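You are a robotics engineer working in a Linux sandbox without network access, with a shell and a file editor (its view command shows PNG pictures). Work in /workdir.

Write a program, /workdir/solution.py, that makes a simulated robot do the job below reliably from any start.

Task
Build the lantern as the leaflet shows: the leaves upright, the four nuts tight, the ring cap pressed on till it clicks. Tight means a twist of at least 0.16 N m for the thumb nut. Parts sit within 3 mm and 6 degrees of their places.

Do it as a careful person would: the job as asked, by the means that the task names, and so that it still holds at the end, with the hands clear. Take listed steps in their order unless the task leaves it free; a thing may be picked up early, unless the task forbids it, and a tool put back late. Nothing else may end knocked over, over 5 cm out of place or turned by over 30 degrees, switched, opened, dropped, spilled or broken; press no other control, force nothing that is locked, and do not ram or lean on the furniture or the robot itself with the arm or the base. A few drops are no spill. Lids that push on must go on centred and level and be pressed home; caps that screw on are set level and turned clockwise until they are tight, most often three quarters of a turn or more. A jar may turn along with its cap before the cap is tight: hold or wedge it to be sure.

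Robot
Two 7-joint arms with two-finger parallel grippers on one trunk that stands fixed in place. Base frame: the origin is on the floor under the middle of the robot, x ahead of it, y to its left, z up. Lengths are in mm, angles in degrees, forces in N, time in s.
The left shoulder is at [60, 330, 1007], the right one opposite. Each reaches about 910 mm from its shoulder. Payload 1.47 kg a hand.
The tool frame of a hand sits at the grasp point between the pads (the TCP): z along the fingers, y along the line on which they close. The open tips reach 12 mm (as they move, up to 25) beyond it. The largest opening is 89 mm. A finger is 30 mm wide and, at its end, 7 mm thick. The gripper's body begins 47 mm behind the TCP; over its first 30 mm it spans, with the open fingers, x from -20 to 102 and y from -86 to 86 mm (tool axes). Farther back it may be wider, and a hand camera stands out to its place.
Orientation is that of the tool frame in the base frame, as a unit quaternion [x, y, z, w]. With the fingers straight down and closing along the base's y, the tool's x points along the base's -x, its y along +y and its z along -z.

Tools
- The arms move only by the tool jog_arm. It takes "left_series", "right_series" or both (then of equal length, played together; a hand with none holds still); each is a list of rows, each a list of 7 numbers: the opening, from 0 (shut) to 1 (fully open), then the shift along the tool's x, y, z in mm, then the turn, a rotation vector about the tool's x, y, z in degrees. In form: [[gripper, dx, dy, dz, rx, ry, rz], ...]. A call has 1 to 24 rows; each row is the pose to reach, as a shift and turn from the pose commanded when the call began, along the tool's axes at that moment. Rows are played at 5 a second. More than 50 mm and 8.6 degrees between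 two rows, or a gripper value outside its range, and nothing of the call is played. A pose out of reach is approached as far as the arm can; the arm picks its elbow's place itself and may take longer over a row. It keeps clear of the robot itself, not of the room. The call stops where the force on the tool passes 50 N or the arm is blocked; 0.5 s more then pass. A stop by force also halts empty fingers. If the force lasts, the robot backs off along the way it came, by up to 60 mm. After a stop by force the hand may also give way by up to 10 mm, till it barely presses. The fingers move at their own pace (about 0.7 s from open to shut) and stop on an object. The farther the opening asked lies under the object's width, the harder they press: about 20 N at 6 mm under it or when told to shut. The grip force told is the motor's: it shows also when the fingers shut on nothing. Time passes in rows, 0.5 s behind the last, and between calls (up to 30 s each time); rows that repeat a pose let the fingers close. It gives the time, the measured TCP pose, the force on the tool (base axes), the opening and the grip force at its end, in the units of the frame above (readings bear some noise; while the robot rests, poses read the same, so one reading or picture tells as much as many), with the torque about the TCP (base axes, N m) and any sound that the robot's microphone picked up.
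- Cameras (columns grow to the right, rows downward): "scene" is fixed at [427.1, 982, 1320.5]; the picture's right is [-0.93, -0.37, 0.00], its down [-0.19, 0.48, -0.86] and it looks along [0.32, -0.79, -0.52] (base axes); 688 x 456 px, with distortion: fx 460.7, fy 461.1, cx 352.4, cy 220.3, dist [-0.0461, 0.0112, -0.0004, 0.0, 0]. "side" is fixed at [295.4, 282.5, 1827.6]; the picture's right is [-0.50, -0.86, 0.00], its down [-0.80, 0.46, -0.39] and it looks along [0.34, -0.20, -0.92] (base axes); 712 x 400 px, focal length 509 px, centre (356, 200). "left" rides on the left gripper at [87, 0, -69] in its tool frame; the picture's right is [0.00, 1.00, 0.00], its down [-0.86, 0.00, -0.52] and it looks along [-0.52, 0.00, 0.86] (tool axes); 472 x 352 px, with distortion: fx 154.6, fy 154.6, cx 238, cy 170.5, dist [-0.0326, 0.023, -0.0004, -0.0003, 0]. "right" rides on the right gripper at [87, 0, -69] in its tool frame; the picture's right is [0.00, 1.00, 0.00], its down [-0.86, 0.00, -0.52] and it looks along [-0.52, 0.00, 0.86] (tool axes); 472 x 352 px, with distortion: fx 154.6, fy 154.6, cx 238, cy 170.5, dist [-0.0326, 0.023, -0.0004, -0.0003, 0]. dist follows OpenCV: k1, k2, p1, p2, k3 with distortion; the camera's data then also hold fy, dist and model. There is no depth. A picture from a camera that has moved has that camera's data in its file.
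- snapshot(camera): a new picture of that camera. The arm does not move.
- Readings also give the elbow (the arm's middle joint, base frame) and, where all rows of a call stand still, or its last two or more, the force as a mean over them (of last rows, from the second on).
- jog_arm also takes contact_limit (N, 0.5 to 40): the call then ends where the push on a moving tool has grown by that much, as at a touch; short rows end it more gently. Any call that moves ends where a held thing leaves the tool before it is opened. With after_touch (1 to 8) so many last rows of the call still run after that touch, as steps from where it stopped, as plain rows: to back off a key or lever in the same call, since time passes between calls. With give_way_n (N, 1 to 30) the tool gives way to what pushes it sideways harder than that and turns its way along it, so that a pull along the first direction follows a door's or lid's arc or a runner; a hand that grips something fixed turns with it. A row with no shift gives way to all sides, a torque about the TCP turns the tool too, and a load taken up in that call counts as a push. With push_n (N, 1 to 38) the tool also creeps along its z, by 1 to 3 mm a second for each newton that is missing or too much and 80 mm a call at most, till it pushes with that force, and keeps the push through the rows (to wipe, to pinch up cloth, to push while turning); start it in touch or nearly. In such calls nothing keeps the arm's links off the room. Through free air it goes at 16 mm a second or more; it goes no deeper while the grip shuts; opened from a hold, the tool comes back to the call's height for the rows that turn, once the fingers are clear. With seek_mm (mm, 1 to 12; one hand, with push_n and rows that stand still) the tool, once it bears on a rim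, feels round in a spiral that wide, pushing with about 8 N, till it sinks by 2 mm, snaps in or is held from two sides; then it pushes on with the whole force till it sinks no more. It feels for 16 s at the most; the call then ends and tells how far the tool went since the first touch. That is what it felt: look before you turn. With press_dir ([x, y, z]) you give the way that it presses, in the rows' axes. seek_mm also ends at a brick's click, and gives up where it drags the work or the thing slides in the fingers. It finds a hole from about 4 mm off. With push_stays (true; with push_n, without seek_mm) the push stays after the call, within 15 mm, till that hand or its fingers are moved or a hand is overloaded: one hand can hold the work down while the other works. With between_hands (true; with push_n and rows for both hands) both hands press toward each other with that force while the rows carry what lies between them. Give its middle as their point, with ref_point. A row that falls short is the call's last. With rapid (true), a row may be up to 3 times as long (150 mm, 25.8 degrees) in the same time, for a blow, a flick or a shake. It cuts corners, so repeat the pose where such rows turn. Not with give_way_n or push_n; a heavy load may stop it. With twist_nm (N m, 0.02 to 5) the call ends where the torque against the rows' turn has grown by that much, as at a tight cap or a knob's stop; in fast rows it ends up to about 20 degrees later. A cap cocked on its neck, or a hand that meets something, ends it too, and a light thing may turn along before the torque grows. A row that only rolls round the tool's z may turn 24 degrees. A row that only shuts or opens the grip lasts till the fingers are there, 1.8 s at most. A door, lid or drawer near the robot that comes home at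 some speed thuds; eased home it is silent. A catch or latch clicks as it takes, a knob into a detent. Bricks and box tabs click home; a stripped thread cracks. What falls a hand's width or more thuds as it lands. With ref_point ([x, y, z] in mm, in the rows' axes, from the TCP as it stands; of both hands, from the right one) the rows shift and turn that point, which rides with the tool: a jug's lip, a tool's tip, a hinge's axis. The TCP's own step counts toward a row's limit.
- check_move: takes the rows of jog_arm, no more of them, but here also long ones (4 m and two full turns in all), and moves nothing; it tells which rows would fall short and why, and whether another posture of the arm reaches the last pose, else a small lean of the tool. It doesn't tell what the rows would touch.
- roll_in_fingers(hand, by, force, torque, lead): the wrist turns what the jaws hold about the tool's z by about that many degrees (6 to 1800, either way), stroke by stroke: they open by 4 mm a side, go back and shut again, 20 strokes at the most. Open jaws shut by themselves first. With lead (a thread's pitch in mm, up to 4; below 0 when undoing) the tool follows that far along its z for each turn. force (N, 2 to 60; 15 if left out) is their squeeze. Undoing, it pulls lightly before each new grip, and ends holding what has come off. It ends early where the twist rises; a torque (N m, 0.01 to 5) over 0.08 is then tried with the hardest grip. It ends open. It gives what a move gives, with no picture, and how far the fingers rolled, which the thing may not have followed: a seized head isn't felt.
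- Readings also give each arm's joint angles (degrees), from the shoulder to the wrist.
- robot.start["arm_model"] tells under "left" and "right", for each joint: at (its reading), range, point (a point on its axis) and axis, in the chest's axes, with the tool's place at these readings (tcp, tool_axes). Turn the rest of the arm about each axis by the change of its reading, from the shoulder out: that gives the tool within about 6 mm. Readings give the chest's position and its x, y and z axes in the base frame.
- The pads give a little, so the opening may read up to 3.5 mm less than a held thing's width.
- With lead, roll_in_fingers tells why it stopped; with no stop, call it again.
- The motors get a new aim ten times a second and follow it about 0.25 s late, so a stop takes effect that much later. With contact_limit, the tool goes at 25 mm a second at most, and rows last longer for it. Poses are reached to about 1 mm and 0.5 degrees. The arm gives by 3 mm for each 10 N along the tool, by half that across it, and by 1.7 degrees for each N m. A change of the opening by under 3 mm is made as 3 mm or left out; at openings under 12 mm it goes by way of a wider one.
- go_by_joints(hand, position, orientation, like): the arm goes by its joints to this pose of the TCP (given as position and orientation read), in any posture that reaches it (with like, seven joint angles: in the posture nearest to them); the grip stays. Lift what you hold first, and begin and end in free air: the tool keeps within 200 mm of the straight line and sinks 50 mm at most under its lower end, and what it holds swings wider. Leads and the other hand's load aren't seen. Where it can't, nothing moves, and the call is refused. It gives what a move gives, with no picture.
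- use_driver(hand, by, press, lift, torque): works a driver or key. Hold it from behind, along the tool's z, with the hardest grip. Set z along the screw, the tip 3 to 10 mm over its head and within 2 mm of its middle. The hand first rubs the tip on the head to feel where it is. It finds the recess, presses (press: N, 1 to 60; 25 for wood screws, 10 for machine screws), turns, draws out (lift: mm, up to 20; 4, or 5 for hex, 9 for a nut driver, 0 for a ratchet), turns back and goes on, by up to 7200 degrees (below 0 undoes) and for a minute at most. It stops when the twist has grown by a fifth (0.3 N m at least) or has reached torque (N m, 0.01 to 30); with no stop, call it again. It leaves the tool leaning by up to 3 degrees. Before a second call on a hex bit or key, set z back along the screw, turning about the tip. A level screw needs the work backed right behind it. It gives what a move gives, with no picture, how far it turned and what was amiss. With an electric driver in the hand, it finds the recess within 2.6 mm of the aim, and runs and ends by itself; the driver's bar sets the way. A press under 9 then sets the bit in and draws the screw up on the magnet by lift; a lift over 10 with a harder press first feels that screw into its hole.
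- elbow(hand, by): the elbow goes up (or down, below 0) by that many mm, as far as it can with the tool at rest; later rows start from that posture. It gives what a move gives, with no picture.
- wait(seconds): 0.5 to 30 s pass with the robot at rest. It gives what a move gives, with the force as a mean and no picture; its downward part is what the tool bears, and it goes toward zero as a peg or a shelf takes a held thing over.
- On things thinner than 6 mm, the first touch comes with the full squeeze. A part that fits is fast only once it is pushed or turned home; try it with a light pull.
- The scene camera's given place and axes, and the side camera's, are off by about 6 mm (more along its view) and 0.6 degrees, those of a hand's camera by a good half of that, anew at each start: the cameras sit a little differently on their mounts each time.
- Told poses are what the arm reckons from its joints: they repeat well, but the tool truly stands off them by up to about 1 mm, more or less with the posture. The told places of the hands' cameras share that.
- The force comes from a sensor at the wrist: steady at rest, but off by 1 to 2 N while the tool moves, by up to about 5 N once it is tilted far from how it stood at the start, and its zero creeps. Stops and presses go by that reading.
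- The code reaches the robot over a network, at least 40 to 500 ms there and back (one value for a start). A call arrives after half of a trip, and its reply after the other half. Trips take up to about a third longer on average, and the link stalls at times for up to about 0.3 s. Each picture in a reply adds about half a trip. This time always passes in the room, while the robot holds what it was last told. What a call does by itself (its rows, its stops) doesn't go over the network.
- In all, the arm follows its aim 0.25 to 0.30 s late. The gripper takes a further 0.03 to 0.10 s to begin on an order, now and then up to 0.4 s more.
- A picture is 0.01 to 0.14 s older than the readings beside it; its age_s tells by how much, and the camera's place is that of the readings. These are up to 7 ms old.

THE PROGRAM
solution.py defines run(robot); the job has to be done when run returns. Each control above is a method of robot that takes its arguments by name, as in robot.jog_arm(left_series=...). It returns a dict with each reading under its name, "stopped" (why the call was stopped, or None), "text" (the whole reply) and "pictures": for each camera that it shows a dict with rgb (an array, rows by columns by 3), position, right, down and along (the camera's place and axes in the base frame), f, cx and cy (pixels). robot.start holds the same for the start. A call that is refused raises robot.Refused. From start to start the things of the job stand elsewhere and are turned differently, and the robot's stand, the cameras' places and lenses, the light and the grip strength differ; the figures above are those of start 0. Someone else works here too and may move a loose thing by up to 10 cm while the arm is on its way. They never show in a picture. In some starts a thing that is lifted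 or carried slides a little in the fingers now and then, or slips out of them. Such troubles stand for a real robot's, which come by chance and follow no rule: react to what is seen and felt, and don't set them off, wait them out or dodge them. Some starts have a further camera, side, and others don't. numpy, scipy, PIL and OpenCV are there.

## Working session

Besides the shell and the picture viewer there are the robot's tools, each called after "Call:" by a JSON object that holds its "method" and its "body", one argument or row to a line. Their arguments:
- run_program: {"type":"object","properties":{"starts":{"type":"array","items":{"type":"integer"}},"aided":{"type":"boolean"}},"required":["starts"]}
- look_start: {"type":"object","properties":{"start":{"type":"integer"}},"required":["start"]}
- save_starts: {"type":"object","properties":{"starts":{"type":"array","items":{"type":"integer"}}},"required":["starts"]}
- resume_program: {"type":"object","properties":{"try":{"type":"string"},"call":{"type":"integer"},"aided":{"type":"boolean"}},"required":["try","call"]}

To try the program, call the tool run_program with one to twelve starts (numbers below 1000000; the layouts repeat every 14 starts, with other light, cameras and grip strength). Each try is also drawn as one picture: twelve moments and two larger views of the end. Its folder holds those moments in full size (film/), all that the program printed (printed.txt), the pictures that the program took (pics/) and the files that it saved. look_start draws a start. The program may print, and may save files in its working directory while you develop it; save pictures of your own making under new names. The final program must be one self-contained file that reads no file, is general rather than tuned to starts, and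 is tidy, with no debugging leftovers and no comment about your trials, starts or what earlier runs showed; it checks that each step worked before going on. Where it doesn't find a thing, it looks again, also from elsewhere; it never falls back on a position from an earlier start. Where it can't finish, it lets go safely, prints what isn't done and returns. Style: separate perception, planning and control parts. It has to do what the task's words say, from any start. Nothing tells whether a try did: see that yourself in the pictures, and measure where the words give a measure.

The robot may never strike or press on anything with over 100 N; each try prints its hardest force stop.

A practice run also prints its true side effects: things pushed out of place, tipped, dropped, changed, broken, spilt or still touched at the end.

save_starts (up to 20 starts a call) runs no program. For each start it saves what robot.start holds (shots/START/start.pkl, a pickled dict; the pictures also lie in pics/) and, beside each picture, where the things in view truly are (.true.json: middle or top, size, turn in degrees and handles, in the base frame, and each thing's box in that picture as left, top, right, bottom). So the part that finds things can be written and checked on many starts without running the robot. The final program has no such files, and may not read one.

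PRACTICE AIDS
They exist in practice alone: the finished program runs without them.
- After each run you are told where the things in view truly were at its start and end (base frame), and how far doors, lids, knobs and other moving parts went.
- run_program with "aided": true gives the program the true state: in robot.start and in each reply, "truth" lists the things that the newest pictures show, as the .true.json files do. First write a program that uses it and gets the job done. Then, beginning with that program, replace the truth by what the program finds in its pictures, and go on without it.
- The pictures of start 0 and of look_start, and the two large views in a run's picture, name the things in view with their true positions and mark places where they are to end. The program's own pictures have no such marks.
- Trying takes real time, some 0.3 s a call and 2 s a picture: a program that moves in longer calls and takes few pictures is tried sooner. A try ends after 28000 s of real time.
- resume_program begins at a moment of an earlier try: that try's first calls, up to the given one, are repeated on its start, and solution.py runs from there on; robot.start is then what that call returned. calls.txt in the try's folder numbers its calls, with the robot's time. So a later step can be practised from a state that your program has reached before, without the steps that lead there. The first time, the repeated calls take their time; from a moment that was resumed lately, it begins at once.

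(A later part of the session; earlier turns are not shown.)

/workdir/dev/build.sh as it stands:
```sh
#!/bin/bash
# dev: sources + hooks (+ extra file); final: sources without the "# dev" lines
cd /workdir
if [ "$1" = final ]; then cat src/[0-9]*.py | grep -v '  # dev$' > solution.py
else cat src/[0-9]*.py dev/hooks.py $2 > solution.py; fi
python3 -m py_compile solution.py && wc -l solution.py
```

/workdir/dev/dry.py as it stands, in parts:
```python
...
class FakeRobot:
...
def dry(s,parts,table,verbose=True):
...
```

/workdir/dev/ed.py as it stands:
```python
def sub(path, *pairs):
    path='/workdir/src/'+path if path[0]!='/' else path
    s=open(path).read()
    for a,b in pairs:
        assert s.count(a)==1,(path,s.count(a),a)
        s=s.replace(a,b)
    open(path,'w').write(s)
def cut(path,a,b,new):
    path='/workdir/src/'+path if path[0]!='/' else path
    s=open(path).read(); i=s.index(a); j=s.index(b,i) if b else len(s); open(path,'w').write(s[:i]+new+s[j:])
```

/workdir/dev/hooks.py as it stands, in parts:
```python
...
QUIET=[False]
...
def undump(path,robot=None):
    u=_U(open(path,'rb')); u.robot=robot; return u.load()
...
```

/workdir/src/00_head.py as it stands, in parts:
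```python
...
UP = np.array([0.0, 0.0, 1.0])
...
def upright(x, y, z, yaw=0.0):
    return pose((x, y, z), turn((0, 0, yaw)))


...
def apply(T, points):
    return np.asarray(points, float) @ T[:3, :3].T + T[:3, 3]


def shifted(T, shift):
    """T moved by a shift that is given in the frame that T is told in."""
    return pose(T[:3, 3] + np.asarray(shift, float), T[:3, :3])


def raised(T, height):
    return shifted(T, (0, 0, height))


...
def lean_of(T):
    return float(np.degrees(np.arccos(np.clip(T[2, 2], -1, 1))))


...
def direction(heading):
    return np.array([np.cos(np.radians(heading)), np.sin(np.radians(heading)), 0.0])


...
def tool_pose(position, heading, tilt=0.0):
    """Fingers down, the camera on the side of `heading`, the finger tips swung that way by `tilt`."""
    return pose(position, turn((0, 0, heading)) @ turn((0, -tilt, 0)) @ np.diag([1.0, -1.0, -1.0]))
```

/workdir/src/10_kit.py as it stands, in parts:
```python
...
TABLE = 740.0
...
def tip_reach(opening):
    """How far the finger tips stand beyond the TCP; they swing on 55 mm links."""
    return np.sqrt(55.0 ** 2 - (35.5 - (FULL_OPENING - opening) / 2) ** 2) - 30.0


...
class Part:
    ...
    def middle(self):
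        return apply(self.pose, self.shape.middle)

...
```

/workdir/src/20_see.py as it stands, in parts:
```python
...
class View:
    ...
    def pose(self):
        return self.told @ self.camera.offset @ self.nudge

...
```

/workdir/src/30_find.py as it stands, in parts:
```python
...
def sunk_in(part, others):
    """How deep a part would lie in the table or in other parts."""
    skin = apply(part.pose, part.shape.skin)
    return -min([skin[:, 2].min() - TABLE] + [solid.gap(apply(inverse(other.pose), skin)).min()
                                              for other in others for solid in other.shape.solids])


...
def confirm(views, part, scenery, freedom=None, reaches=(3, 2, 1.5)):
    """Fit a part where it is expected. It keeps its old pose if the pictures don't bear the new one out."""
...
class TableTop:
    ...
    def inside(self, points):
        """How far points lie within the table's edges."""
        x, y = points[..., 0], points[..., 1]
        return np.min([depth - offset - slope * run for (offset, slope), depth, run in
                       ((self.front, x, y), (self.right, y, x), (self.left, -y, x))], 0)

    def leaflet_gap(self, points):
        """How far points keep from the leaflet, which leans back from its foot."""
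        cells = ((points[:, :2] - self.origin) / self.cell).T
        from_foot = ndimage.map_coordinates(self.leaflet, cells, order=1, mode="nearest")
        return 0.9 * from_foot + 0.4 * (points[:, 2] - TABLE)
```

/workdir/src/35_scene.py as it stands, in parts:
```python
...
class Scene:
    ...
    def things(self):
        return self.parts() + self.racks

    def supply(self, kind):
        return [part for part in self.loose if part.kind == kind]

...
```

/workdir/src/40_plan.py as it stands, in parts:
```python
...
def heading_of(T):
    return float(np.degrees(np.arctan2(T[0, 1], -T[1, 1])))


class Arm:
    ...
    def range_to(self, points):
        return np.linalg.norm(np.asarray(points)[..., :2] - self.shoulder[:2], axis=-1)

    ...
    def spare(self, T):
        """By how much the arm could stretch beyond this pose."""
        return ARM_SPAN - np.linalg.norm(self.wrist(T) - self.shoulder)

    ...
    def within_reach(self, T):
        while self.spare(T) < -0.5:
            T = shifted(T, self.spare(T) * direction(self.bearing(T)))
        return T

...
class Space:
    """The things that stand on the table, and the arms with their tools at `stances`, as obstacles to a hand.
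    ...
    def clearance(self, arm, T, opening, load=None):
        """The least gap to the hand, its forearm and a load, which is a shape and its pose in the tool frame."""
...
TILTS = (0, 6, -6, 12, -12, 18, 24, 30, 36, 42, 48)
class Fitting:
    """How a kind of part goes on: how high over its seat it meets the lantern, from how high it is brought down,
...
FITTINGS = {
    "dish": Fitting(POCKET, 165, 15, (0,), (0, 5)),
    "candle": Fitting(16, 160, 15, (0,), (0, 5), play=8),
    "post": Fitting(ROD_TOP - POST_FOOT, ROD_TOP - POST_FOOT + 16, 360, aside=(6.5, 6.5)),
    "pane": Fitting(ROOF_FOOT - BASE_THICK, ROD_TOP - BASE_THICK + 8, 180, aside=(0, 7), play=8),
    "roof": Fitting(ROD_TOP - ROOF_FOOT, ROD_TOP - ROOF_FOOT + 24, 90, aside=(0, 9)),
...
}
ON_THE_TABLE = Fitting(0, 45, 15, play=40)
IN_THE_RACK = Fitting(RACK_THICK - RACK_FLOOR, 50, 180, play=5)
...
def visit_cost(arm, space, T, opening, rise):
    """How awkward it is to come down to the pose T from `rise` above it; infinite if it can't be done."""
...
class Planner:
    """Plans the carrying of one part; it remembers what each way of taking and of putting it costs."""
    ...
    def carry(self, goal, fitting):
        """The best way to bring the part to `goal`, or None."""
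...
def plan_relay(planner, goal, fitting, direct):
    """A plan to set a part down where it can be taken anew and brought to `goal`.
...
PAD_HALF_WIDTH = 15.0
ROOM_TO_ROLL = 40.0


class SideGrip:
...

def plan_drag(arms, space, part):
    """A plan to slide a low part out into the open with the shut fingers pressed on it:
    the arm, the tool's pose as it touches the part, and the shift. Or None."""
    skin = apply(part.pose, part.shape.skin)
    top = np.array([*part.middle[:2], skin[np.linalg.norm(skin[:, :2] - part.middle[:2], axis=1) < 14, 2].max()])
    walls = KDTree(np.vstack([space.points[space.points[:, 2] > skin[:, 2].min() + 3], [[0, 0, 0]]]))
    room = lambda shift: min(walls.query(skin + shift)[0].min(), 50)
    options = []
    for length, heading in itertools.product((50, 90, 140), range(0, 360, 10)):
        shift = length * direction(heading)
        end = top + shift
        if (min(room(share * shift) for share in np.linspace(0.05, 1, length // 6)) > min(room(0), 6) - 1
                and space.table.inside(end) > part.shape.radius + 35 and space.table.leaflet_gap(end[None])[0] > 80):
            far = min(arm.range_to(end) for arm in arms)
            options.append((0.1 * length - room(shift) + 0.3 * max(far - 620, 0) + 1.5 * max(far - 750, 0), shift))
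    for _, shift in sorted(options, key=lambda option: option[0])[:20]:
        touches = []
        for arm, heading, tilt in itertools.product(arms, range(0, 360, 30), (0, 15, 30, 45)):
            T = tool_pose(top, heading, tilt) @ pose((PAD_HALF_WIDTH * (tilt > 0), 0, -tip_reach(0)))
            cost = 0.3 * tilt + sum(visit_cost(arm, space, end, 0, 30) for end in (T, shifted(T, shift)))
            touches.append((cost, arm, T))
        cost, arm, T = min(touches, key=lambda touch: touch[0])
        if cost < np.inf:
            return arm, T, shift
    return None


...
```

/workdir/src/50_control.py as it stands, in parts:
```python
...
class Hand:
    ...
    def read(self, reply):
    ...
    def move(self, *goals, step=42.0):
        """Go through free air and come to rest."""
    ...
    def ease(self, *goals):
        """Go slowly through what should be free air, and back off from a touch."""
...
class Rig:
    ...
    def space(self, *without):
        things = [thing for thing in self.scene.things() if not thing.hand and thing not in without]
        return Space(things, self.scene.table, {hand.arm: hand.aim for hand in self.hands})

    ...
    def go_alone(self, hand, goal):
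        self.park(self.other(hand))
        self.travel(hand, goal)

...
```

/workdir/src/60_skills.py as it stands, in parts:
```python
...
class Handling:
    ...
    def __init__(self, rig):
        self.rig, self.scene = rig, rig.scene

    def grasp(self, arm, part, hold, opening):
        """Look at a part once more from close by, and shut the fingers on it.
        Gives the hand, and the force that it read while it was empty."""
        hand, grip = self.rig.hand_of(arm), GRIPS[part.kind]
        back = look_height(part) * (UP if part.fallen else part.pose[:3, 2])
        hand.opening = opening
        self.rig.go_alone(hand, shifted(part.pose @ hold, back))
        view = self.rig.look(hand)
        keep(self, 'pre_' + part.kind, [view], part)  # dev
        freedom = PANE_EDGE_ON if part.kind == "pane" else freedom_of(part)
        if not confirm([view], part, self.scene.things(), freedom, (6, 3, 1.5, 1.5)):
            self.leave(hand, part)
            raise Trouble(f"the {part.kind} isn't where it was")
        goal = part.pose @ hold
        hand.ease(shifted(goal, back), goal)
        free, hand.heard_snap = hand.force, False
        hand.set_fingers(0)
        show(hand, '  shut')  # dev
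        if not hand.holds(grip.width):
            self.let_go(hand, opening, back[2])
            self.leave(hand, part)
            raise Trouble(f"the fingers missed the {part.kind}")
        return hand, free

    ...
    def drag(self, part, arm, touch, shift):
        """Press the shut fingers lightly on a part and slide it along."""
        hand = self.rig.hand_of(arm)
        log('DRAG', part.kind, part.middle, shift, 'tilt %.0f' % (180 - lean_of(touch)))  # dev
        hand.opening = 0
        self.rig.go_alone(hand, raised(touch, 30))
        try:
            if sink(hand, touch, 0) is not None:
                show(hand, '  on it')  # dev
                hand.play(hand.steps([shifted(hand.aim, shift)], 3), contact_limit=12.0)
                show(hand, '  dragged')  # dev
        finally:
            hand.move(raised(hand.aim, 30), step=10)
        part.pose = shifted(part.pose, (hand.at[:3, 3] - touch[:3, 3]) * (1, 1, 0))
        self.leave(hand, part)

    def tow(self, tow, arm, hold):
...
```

View /workdir/view/a.png

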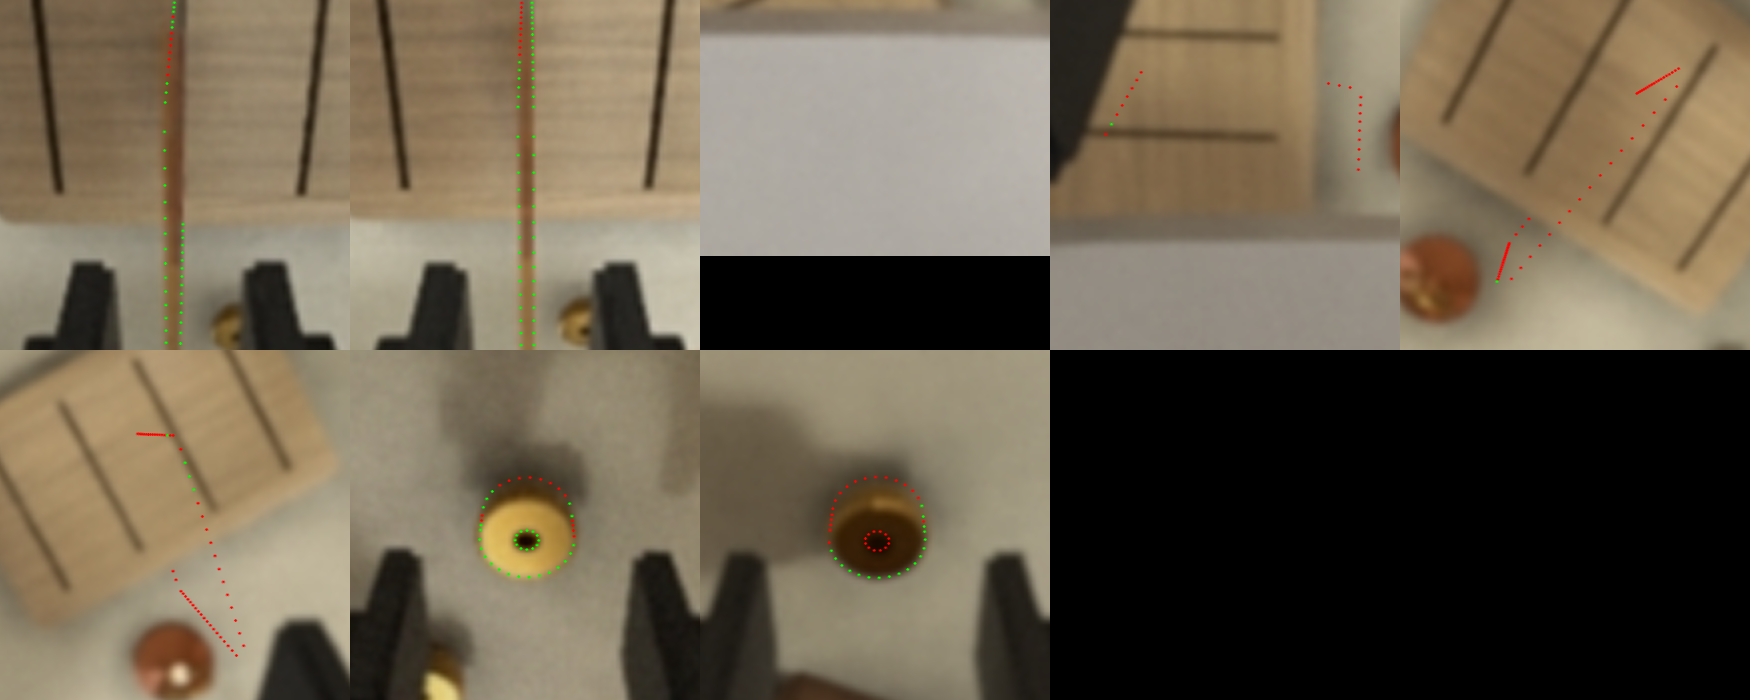

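```bash
cd /workdir && sed -n 477,483p runs/027_start102/log.txt | cut -c1-200;  sed -n 519,524p runs/027_start102/log.txt | cut -c1-200; grep -n "pre_nut" -A2 runs/018_start30/log.txt | cut -c1-150 | tail -40
```

```text
== c13 fit_one ('pane',) t 1614.5
PICK pane [661.77 300.01] left cost 14 head -11 -> 48 tilt 0 to [615.48  -6.71 762.  ]
  v045 pre_pane
  confirm pane [661.58 299.25 745.93   0.08  -0.73 169.79] moved [-0.19 -0.75 -0.07] sup 0.15
TROUBLE Trouble("the pane isn't where it was")
== c14 fit_one ('pane',) t 1639.8
  off r t 1650.7 [ 701.3 -110.8  972.3] d [ 1.3 -0.8  2.3] F [ 0.5 -0.1  0.1] M [ 0.    0.06 -0.01] w 88.8
  leads []
PICK pane [661.71 299.74] left cost 14 head -11 -> 47 tilt 0 to [615.74  -7.46 762.  ]
  off r t 1842.5 [ 421.2 -430.9 1047.6] d [ 1.2 -0.9 -2.4] F [ 0.5 -0.2 -0.1] M [ 0.04  0.06 -0.01] w 88.8
  off l t 1847.4 [ 662.9  302.4 1049. ] d [ 1.01  1.87 -0.8 ] F [-0.2  0.3 -1.6] M [-0.05 -0.03 -0.01] w 21.5
  v047 pre_pane
  confirm pane [661.28 297.6  746.01   0.18   1.84 167.58] moved [-0.43 -2.15  0.01] sup 0.54
--
80:  v006 pre_nut nut est-true [-0.7 -0.7 -0.5] yaw None tilt 0 foot 740.0
81-  confirm nut [532.5   74.69 740.    -0.    -0.     0.  ] moved [ 1.22  0.35 -0.  ] sup 0.77
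82-  shut l t 283.8 [532.7  75.1 768.4] d [ 0.2   0.41 -0.04] F [ 0.5  0.9 -0.1] M [-0.13  0.05  0.  ] w 23.9
--
379:  v047 pre_nut nut est-true [-1.1  0.1 -0.5] yaw None tilt 0 foot 740.0
380-  confirm nut [ 523.99  195.89  740.      0.     -0.   -120.  ] moved [ 1.08  0.75 -0.  ] sup 0.72
381-  shut l t 1511.6 [523.6 195.  768.7] d [0.  0.  0.1] F [-0.4  0.2 -0.3] M [-0.02 -0.09  0.01] w 23.9
--
397:  v049 pre_nut nut est-true [-0.4  0.9 -0.5] yaw None tilt 0 foot 740.0
398-  confirm nut [526.2  450.63 740.    -0.    -0.    45.  ] moved [ 0.58 -0.23 -0.  ] sup 0.78
399-  shut l t 1744.6 [526.7 450.6 768.3] d [ 0.5  -0.03 -0.14] F [-0.2  0.1 -0.1] M [ 0.   -0.06  0.04] w 23.7
--
419:  v051 pre_nut nut est-true [-1.  -0.8 -0.5] yaw None tilt 0 foot 740.0
420-  confirm nut [ 734.16 -270.98  740.      0.      0.      0.  ] moved [ 0.12 -0.14 -0.  ] sup 0.76
421-  shut r t 1977.4 [ 734.  -271.3  768.8] d [-0.16 -0.32  0.36] F [-1.2  0.1  0.1] M [ 0.03 -0.18  0.  ] w 22.8
--
437:  v053 pre_nut nut est-true [ 280.3 -161.2 -151.5] yaw None tilt 0 foot 892.0
438-  confirm nut [ 837.72 -185.71  740.      0.      0.      0.  ] moved [-0.6  -0.55 -0.  ] sup 0.80
439-  shut r t 2216.4 [ 830.4 -188.2  772.7] d [ 0.41 -0.42  0.32] F [-0.9 -0.3  0.3] M [ 0.01 -0.13  0.  ] w 23.9
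--
450:  v055 pre_nut nut est-true [ 275.3 -140.4 -151.5] yaw None tilt 0 foot 892.0
451-  confirm nut [ 833.12 -168.8   740.     -0.      0.     -0.  ] moved [-0.13 -4.35 -0.  ] sup 0.30
452-TROUBLE Trouble("the nut isn't where it was")
--
461:  v057 pre_nut nut est-true [ 275.3 -141.1 -151.5] yaw None tilt 0 foot 892.0
462-  confirm nut [ 833.84 -169.06  740.      0.     -0.     -0.  ] moved [ 0.57 -3.96 -0.  ] sup 0.35
463-TROUBLE Trouble("the nut isn't where it was")
--
472:  v059 pre_nut nut est-true [ 275.2 -141.2 -151.5] yaw None tilt 0 foot 892.0
473-  confirm nut [ 832.91 -168.94  740.      0.      0.     -0.  ] moved [-0.28 -3.73 -0.  ] sup 0.38
474-TROUBLE Trouble("the nut isn't where it was")
--
484:  v061 pre_nut nut est-true [ 275.3 -140.5 -151.5] yaw None tilt 0 foot 892.0
485-  confirm nut [ 833.84 -167.14  740.      0.      0.     -0.  ] moved [ 0.59 -2.69  0.  ] sup 0.18
486-TROUBLE Trouble("the nut isn't where it was")
--
499:  v063 pre_nut nut est-true [ 275.4 -141.5 -151.5] yaw None tilt 0 foot 892.0
500-  confirm nut [ 833.46 -169.13  740.      0.      0.     -0.  ] moved [ 0.06 -3.67 -0.  ] sup 0.35
501-TROUBLE Trouble("the nut isn't where it was")
```

```bash
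cd /workdir && python3 - <<'E'
exec(open('dev/ed.py').read())
sub('60_skills.py',
('''        self.rig, self.scene = rig, rig.scene
''','''        self.rig, self.scene, self.doubted = rig, rig.scene, []
'''),
('''        """Look at a part once more from close by, and shut the fingers on it.
        Gives the hand, and the force that it read while it was empty."""''','''        """Look at a part once more from close by, and shut the fingers on it. If that look is poor, it takes
        a new search that finds the part at the same place. Gives the hand, and the force that it read while empty."""'''),
('''        if not confirm([view], part, self.scene.things(), freedom, (6, 3, 1.5, 1.5)):
''','''        found_again = any(np.linalg.norm(part.middle - place) < 5 for place in self.doubted)
        if not confirm([view], part, self.scene.things(), freedom, (6, 3, 1.5, 1.5)) and not found_again:
            self.doubted.append(part.middle)
'''))
E
export OMP_NUM_THREADS=1; dev/build.sh dev; python3 dev/dry.py 0 1 2 3 4 5 6 7 8 9 10 11 12 13 | cut -c1-330
```

```text
2764 solution.py
0 OK 33s [inf/93] canL>/0 nutL>/1 nutR>/2 nutL>/3 TOWR(603,110,27) disL/15 canL/10 posR6/10 posR30/18 posR6/23 posR30/23 panL/12 panL/12 panL/14 panL/8 rooR12/11 nutL/15 nutL/16 nutR/17 nutL36>/21 nutL/21 capL/6
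1 OK 29s [inf/71] nutL6>/7 nutR>/3 canL>/0 TOWL(597,142,-17) disL/14 canL/8 posR6/13 posR24/26 posR36/39 posR12>/9 posL/8 panL6/17 panL6/10 panL12/18 panL6/9 rooR18/14 nutL/16 nutL/15 nutL/29 nutL12>/9 nutL/17 capL/2
2 OK 32s [inf/90] disL>/1 nutL>/6 nutR>/2 nutL>/1 TOWL(585,57,21) disL/14 canL/13 posR/9 posR/7 posR18/14 posR24/21 panL/13 panL/6 panL/14 panL6/9 rooR/7 nutL/16 nutR/18 nutL/29 nutR24>/17 nutL/24 capL/2
3 OK 23s [inf/94] disL>/2 nutR>/3 nutL>/3 canL>/2 TOWL(576,49,-41) disL/15 canL/10 posR/8 posR/3 posR18/16 posR24>/15 posL/6 panL/11 panL/12 panL/13 panL/12 rooR/3 nutL/18 nutR/18 nutL/26 nutR/33 capL/2
4 OK 28s [inf/91] disL>/1 nutL>/2 nutL>/2 TOWL(577,28,43) disL/15 canL/11 posR/9 posR/5 posR18/14 posR12/15 panL/12 panL/3 panL/14 panL/15 rooR/3 nutL/15 nutL/20 nutR/25 nutR12>/10 nutL/21 capL/2
5 OK 21s [inf/64] nutR>/1 nutL>/3 TOWL(603,109,27) disL42>/55 disL/18 canL/9 posR6/11 posR24/16 posR12/22 posR30/27 panL/11 panL/4 panL/10 panL/4 rooR12/9 nutL/17 nutR/17 nutL/23 nutR48>/30 nutL/22 capL/3
6 OK 19s [inf/67] disL>/0 nutL>/1 nutL>/1 TOWL(600,193,22) disL/14 canL/10 posR24/20 posR12/10 posR30/29 posL30/41 panL/13 panL/6 panL6/17 panL6/9 rooL18/11 nutL/16 nutL/17 nutL/18 nutL/19 capL/2
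7 OK 20s [inf/49] TOWR(559,-50,7) disL12>/12 disL/15 canL6>/9 canL/10 posR/6 posR/5 posR/9 posR6/12 panL/14 panL/5 panL12/18 panL12/13 rooR30/31 nutL/17 nutL/17 nutL/18 nutR/35 capL/2
8 OK 24s [inf/175] disL>/3 nutL12>/10 nutR>/5 nutL>/2 TOWL(606,57,43) disL/15 canL/13 posR/10 posR/7 posR24/15 posR24/18 panL6/13 panL12/24 panL6/25 panL6/8 rooR6/7 nutL/16 nutL/17 nutR/17 nutR30>/19 nutL/28 capL/2
9 OK 19s [inf/51] nutL>/2 TOWL(598,159,19) disL/14 canL/12 posR30/21 posR12/22 posR18/21 posR18>/12 posL/8 panL/12 panL/13 panL/13 panL/6 rooR18/13 nutL/16 nutL/20 nutL/25 nutL/27 capL/2
10 OK 29s [inf/97] disL>/2 nutL>/2 nutL>/1 TOWL(604,109,-31) disL/15 canL/10 posR/13 posR24/21 posR24/28 posR30/28 panL/11 panL/5 panL/12 panL/11 rooL12/10 nutL/15 nutL/16 nutL12>/8 nutL/17 nutR12>/10 nutL/18 capL/2
11 OK 18s [inf/72] disL>/0 nutR>/2 nutL>/0 TOWL(584,34,-20) disL/14 canL/10 posR/8 posR6/7 posR12/15 posR24/20 panL/9 panL6/20 panL6/16 panL12/21 rooR48/36 nutL/15 nutL/17 nutL/17 nutR/19 capL/4
12 OK 26s [inf/88] nutL>/3 nutL>/1 TOWL(576,52,-39) disL30>/20 disL/13 canL/13 posR/8 posR/8 posR24/15 posR12/14 panL/12 panL/11 panL/12 panL/5 rooR/5 nutL/15 nutL/15 nutR/17 nutR36>/21 nutL/19 capL12/10
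13 OK 23s [inf/95] disR>/2 nutL>/1 nutR12>/13 nutL>/2 nutL>/2 TOWL(587,91,24) disL/18 canL/13 posR/8 posR6/12 posR24/15 posR30/19 panL6/17 panL6/9 panL12/18 panL12/11 rooR6/8 nutL/15 nutR/17 nutL/18 nutL/31 capL/3
```

```bash
cd /workdir && cat > dev/st_near.py <<'E'
exec(open('/workdir/dev/dry.py').read().split("if __name__")[0])
run,ck,kind=sys.argv[1:4]; rng=np.random.default_rng(int(sys.argv[5]) if len(sys.argv)>5 else 0)
job=undump(f'/workdir/runs/{run}/c{ck}.pkl',FakeRobot(0)); sc=job.scene; arms=job.rig.arms
p=sc.supply(kind)[0]; QUIET[0]=True; first=p.pose
for n in range(int(sys.argv[4])):
    gap=None
    while n:
        side,gap,run_=rng.integers(4),rng.uniform(2,45),rng.uniform(-95,95)
        xy=apply(sc.lantern.pose@upright(0,0,0,90*side),(77+p.shape.radius+gap,run_,0)); p.pose=upright(xy[0],xy[1],TABLE,rng.uniform(0,360))
        if sc.table.inside(xy)>p.shape.radius+3 and sunk_in(p,[t for t in sc.things() if t is not p])<1: break
    t0=time.time(); out=[]
    for step in range(3):
        sp=Space([t for t in sc.things() if t is not p],sc.table,{a:a.park for a in arms}); pl=Planner(arms,sp,p); goal=sc.lantern.pose@sc.open_seats[kind][0]
        plan=pl.carry(goal,FITTINGS[kind]); relay=plan_relay(pl,goal,FITTINGS[kind],plan); c=relay or plan
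        if c:
            T=p.pose@c.hold; out.append('%s %s head %.0f tilt %.0f cost %.0f gap %.0f'%('relay' if relay else 'direct',c.arm.side,heading_of(T),180-lean_of(T),c.cost,min(sp.clearance(c.arm,raised(T,h),c.opening) for h in range(0,200,3)))); break
        d=plan_drag(arms,sp,p)
        if not d: out.append('NONE'); break
        out.append('drag'); p.pose=shifted(p.pose,d[2])
    print(p.xy.round(0),gap and round(gap),'%.0fs'%(time.time()-t0),out,flush=True)
E
export OMP_NUM_THREADS=1; python3 dev/st_near.py 027_start101 17 nut 16; python3 dev/st_near.py 027_start101 17 cap 12
```

```text
[592. 166.] None 10s ['relay left head -135 tilt 48 cost 43 gap 6']
[587. -86.] 14 10s ['relay right head 111 tilt 48 cost 36 gap 10']
[544. -98.] 37 14s ['relay left head -127 tilt 12 cost 17 gap 10']
[710.  32.] 25 11s ['NONE']
[560. -65.] 2 20s ['NONE']
[689.  32.] 10 13s ['NONE']
[630. 154.] 31 12s ['relay left head 42 tilt 12 cost 27 gap 3']
[573. 190.] 18 8s ['relay left head 128 tilt 12 cost 28 gap 2']
[537. -52.] 8 21s ['NONE']
[520. -42.] 12 9s ['relay right head 45 tilt 48 cost 41 gap 4']
[512. 168.] 36 10s ['relay left head 136 tilt 12 cost 20 gap 8']
[618. -38.] 5 18s ['NONE']
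[628. -74.] 36 8s ['relay right head -41 tilt 12 cost 19 gap 9']
[530. 162.] 19 10s ['relay left head -42 tilt 48 cost 27 gap 13']
[525. -51.] 15 8s ['relay right head 42 tilt 48 cost 40 gap 5']
[657. -24.] 23 8s ['relay right head 118 tilt 48 cost 55 gap 3']
[557. 340.] None 0s ['direct left head 2 tilt 0 cost 2 gap 40']
[597. -95.] 14 8s ['relay right head 114 tilt 48 cost 28 gap 22']
[ 535. -108.] 37 7s ['relay right head -106 tilt 12 cost 10 gap 18']
[650. -99.] 25 2s ['drag', 'direct right head -30 tilt 0 cost 7 gap 17']
[550. -75.] 2 4s ['relay right head 48 tilt 48 cost 32 gap 9']
[ 651. -108.] 10 2s ['drag', 'direct right head 15 tilt 0 cost 4 gap 15']
[678. 132.] 31 5s ['drag', 'relay left head 42 tilt 12 cost 15 gap 16']
[582. 200.] 18 2s ['relay left head -43 tilt 48 cost 42 gap 0']
[528. -62.] 8 3s ['relay right head 45 tilt 48 cost 26 gap 13']
[511. -52.] 12 4s ['relay right head 30 tilt 48 cost 35 gap 6']
[628. -47.] 5 3s ['relay right head 126 tilt 48 cost 49 gap 4']
[638. -84.] 36 5s ['relay right head -17 tilt 12 cost 10 gap 17']
```

```bash
cd /workdir && python3 - <<'E'
exec(open('dev/ed.py').read())
sub('40_plan.py',('ON_THE_TABLE = Fitting(0, 45, 15, play=40)','ON_THE_TABLE = Fitting(0, 45, 15, sorted(TILTS + (-20, -30), key=abs), play=40)'))
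cut('40_plan.py','def plan_drag(','# =====','''def drag_touches(arms, space, top):
    """Triples of (cost, arm, the tool's pose) for the ways to set the shut fingers on a point, coming along them."""
    for arm, heading, tilt in itertools.product(arms, range(0, 360, 15), (0, 15, -15, 30, -30, 45)):
        T = tool_pose(top, heading, tilt) @ pose((PAD_HALF_WIDTH * np.sign(tilt), 0, -tip_reach(0)))
        way = [raised(T, 8) @ pose(-back * UP) for back in np.linspace(0, DRAG_APPROACH, 4)]
        cost = 0.3 * abs(tilt) + visit_cost(arm, space, way[-1], 0, 10)
        if cost < np.inf and arm.spare(T) > 0 and all(space.clearance(arm, P, 0) > 2 for P in [T] + way):
            yield cost, arm, T


def plan_drag(arms, space, part):
    """A plan to slide a low part out into the open with the shut fingers pressed on it:
    the arm, the tool's pose as it touches the part, and the shift. Or None."""
    skin = apply(part.pose, part.shape.skin)
    top = np.array([*part.middle[:2], skin[np.linalg.norm(skin[:, :2] - part.middle[:2], axis=1) < 14, 2].max()])
    walls = KDTree(np.vstack([space.points[space.points[:, 2] > skin[:, 2].min() + 3], [[0, 0, 0]]]))
    room = lambda shift: min(walls.query(skin + shift)[0].min(), 50)
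    options = []
    for length, heading in itertools.product((50, 90, 140), range(0, 360, 10)):
        shift = length * direction(heading)
        end = top + shift
        if (min(room(share * shift) for share in np.linspace(0.05, 1, length // 6)) > min(room(0), 6) - 1
                and space.table.inside(end) > part.shape.radius + 35 and space.table.leaflet_gap(end[None])[0] > 80):
            far = min(arm.range_to(end) for arm in arms)
            options.append((0.1 * length - room(shift) + 0.3 * max(far - 620, 0) + 1.5 * max(far - 750, 0), shift))
    touches = sorted(drag_touches(arms, space, top), key=lambda touch: touch[0])
    for _, shift in sorted(options, key=lambda option: option[0])[:40]:
        for _, arm, T in touches:
            if (visit_cost(arm, space, shifted(T, shift), 0, 30) < np.inf
                    and all(space.clearance(arm, shifted(T, share * shift), 0) > 2 for share in (0.2, 0.4, 0.6, 0.8))):
                return arm, T, shift
    return None


''')
sub('40_plan.py',('ROOM_TO_ROLL = 40.0\n','ROOM_TO_ROLL = 40.0\nDRAG_APPROACH = 45.0\n'))
sub('60_skills.py',('''        self.rig.go_alone(hand, raised(touch, 30))
        try:
''','''        self.rig.go_alone(hand, raised(touch, 8) @ pose(-DRAG_APPROACH * UP))
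        hand.ease(raised(touch, 8))
        try:
'''),
('''            hand.move(raised(hand.aim, 30), step=10)
        part.pose = shifted(part.pose, (hand.at[:3, 3] - touch[:3, 3]) * (1, 1, 0))
''','''            part.pose = shifted(part.pose, (hand.at[:3, 3] - touch[:3, 3]) * (1, 1, 0))
            hand.move(raised(hand.aim, 8), arm.within_reach(raised(hand.aim, 8) @ pose(-DRAG_APPROACH * UP)), step=10)
'''))
E
export OMP_NUM_THREADS=1; python3 dev/st_near.py 027_start101 17 nut 30
```

```text
[592. 166.] None 9s ['relay left head 45 tilt 20 cost 26 gap 2']
[587. -86.] 14 9s ['relay right head -69 tilt 30 cost 20 gap 21']
[544. -98.] 37 12s ['relay left head -157 tilt 20 cost 15 gap 19']
[710.  32.] 25 7s ['relay right head -81 tilt 30 cost 43 gap 5']
[560. -65.] 2 10s ['relay right head -108 tilt 30 cost 37 gap 4']
[689.  32.] 10 3s ['NONE']
[630. 154.] 31 9s ['relay left head 72 tilt 20 cost 16 gap 13']
[573. 190.] 18 10s ['relay left head 53 tilt 20 cost 20 gap 9']
[537. -52.] 8 4s ['NONE']
[520. -42.] 12 11s ['relay left head -135 tilt 20 cost 29 gap 0']
[512. 168.] 36 10s ['relay left head 106 tilt 20 cost 15 gap 17']
[635. -85.] 5 14s ['drag', 'relay right head -21 tilt 12 cost 10 gap 17']
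[628. -74.] 36 11s ['relay right head -71 tilt 20 cost 15 gap 17']
[530. 162.] 19 12s ['relay left head 138 tilt 20 cost 21 gap 8']
[525. -51.] 15 13s ['relay left head -138 tilt 20 cost 26 gap 2']
[657. -24.] 23 10s ['relay right head -62 tilt 20 cost 23 gap 6']
[623. 164.] 34 9s ['relay left head 81 tilt 20 cost 18 gap 12']
[560. -66.] 3 12s ['relay right head -112 tilt 30 cost 33 gap 7']
[623. -91.] 43 11s ['relay right head -40 tilt 12 cost 10 gap 16']
[717.  23.] 36 14s ['relay right head -84 tilt 30 cost 31 gap 13']
[504. -57.] 33 12s ['relay left head -140 tilt 20 cost 14 gap 20']
[671.  22.] 3 3s ['NONE']
[682. 101.] 26 8s ['relay left head 57 tilt 20 cost 17 gap 12']
[691.  73.] 12 6s ['relay left head 59 tilt 20 cost 41 gap -1']
[663. -23.] 27 13s ['relay right head -69 tilt 20 cost 21 gap 9']
[652. 112.] 14 7s ['relay left head 55 tilt 20 cost 28 gap 1']
[556. -98.] 29 10s ['relay left head -137 tilt 20 cost 15 gap 16']
[600. 178.] 28 8s ['relay left head 37 tilt 20 cost 15 gap 13']
[555. -85.] 19 9s ['relay left head -119 tilt 20 cost 21 gap 8']
[544. -75.] 20 9s ['relay left head -131 tilt 20 cost 20 gap 9']
```

```bash
cd /workdir; wc -l src/*.py; cat dev/build.sh; grep -n "def visit_cost" -A70 src/40_plan.py
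```

```text
    91 src/00_head.py
   273 src/10_kit.py
   269 src/20_see.py
   395 src/30_find.py
   213 src/35_scene.py
   645 src/40_plan.py
   257 src/50_control.py
   344 src/60_skills.py
   234 src/70_job.py
  2721 total
#!/bin/bash
# dev: sources + hooks (+ extra file); final: sources without the "# dev" lines
cd /workdir
if [ "$1" = final ]; then cat src/[0-9]*.py | grep -v '  # dev$' > solution.py
else cat src/[0-9]*.py dev/hooks.py $2 > solution.py; fi
python3 -m py_compile solution.py && wc -l solution.py
233:def visit_cost(arm, space, T, opening, rise):
234-    """How awkward it is to come down to the pose T from `rise` above it; infinite if it can't be done."""
235-    spare, twist = min(arm.spare(T), arm.spare(raised(T, rise))), abs(arm.twist(T))
236-    if spare < 0 or twist > MOST_TWIST:
237-        return np.inf
238-    gap, climb = np.inf, max(rise, TABLE + ROD_TOP - T[2, 3])
239-    for height in np.linspace(0, climb, int(climb / 40) + 2):
240-        gap = min(gap, space.clearance(arm, arm.within_reach(raised(T, height)), opening))
241-        if gap < 2:
242-            return np.inf
243-    stretch = 0.4 * max(30 - spare, 0) + 0.02 * max(150 - spare, 0)
244-    return stretch + 0.03 * twist + 1.5 * max(15 - gap, 0) + 40 * space.bumps_like(T)
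245-
246-
247-class Planner:
248-    """Plans the carrying of one part; it remembers what each way of taking and of putting it costs."""
249-
250-    def __init__(self, arms, space, part):
251-        self.arms, self.space, self.part, self.grip, self.costs = arms, space, part, GRIPS[part.kind], {}
252-
253-    def cost(self, arm, where, heading, tilt, rise):
254-        key = (arm, where.tobytes(), heading % 360, tilt)
255-        if key not in self.costs:
256-            T = where @ self.grip.tool(heading, tilt)
257-            self.costs[key] = visit_cost(arm, self.space, T, self.grip.opening, rise)
258-        return self.costs[key]
259-
260-    def carry(self, goal, fitting):
261-        """The best way to bring the part to `goal`, or None."""
262-        part, grip, options = self.part, self.grip, []
263-        for tilt, arm in itertools.product(fitting.tilts, self.arms):
264-            if options and min(option.cost for option in options) < 0.5 * abs(tilt) + 4:
265-                break
266-            for heading in grip.headings:
267-                take = self.cost(arm, part.pose, heading, tilt, look_height(part)) + 0.5 * abs(tilt)
268-                for yaw in range(0, 360, fitting.symmetry) if take < np.inf else ():
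269-                    cost = take + self.cost(arm, goal, heading + yaw, tilt, fitting.rise)
270-                    if cost < np.inf:
271-                        turned = goal @ upright(0, 0, 0, yaw)
272-                        options.append(Carry(cost, arm, part, grip.tool(heading, tilt), turned, grip.opening))
273-        best = sorted(options, key=lambda option: option.cost)[:12]
274-        return next((option for option in best if option.has_route(self.space, hover_height(part, fitting))), None)
275-
276-
277-def pair_up(planners, goals, fitting):
278-    """Share the parts out among the goals. Gives the pair to begin with, as two indices, and its plan or None."""
279-    plans = [[planner.carry(goal, fitting) for goal in goals] for planner in planners]
280-    costs = np.array([[plan.cost if plan else 1e3 for plan in row] for row in plans])
281-    i, j = min(zip(*linear_sum_assignment(costs)), key=lambda pair: costs[pair])
282-    return i, j, plans[i][j]
283-
284-
285-def free_spots(arms, space, radius, near, keep_out=None):
286-    """Places on the table where a part of that radius is easy to take again, those close to `near` first."""
287-    spots = np.array([(x, y, TABLE) for x in range(480, 800, 15) for y in range(-660, 760, 15)], float)
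288-    ranges = np.min([arm.range_to(spots) for arm in arms], 0)
289-    good = (space.table.inside(spots) > radius + 20) & (space.table.leaflet_gap(spots) > radius + 50) & (ranges < 685)
290-    if keep_out:
291-        good &= keep_out(spots) > radius + 8
292-    room = np.full(len(spots), 100.0)
293-    for above, margin in ((0, 18), (45, 40)):
294-        points = space.points[space.points[:, 2] >= TABLE + above, :2]
295-        if len(points):
296-            room = np.minimum(room, KDTree(points).query(spots[:, :2])[0] - radius - margin)
297-    cost = np.linalg.norm(spots[:, :2] - near, axis=1) + 8 * np.maximum(30 - room, 0)
298-    chosen = []
299-    for spot in spots[good & (room > 0)][cost[good & (room > 0)].argsort()]:
300-        if all(np.linalg.norm(spot - other) > 40 for other in chosen):
301-            chosen.append(spot)
302-    return [pose(spot) for spot in chosen]
303-
```

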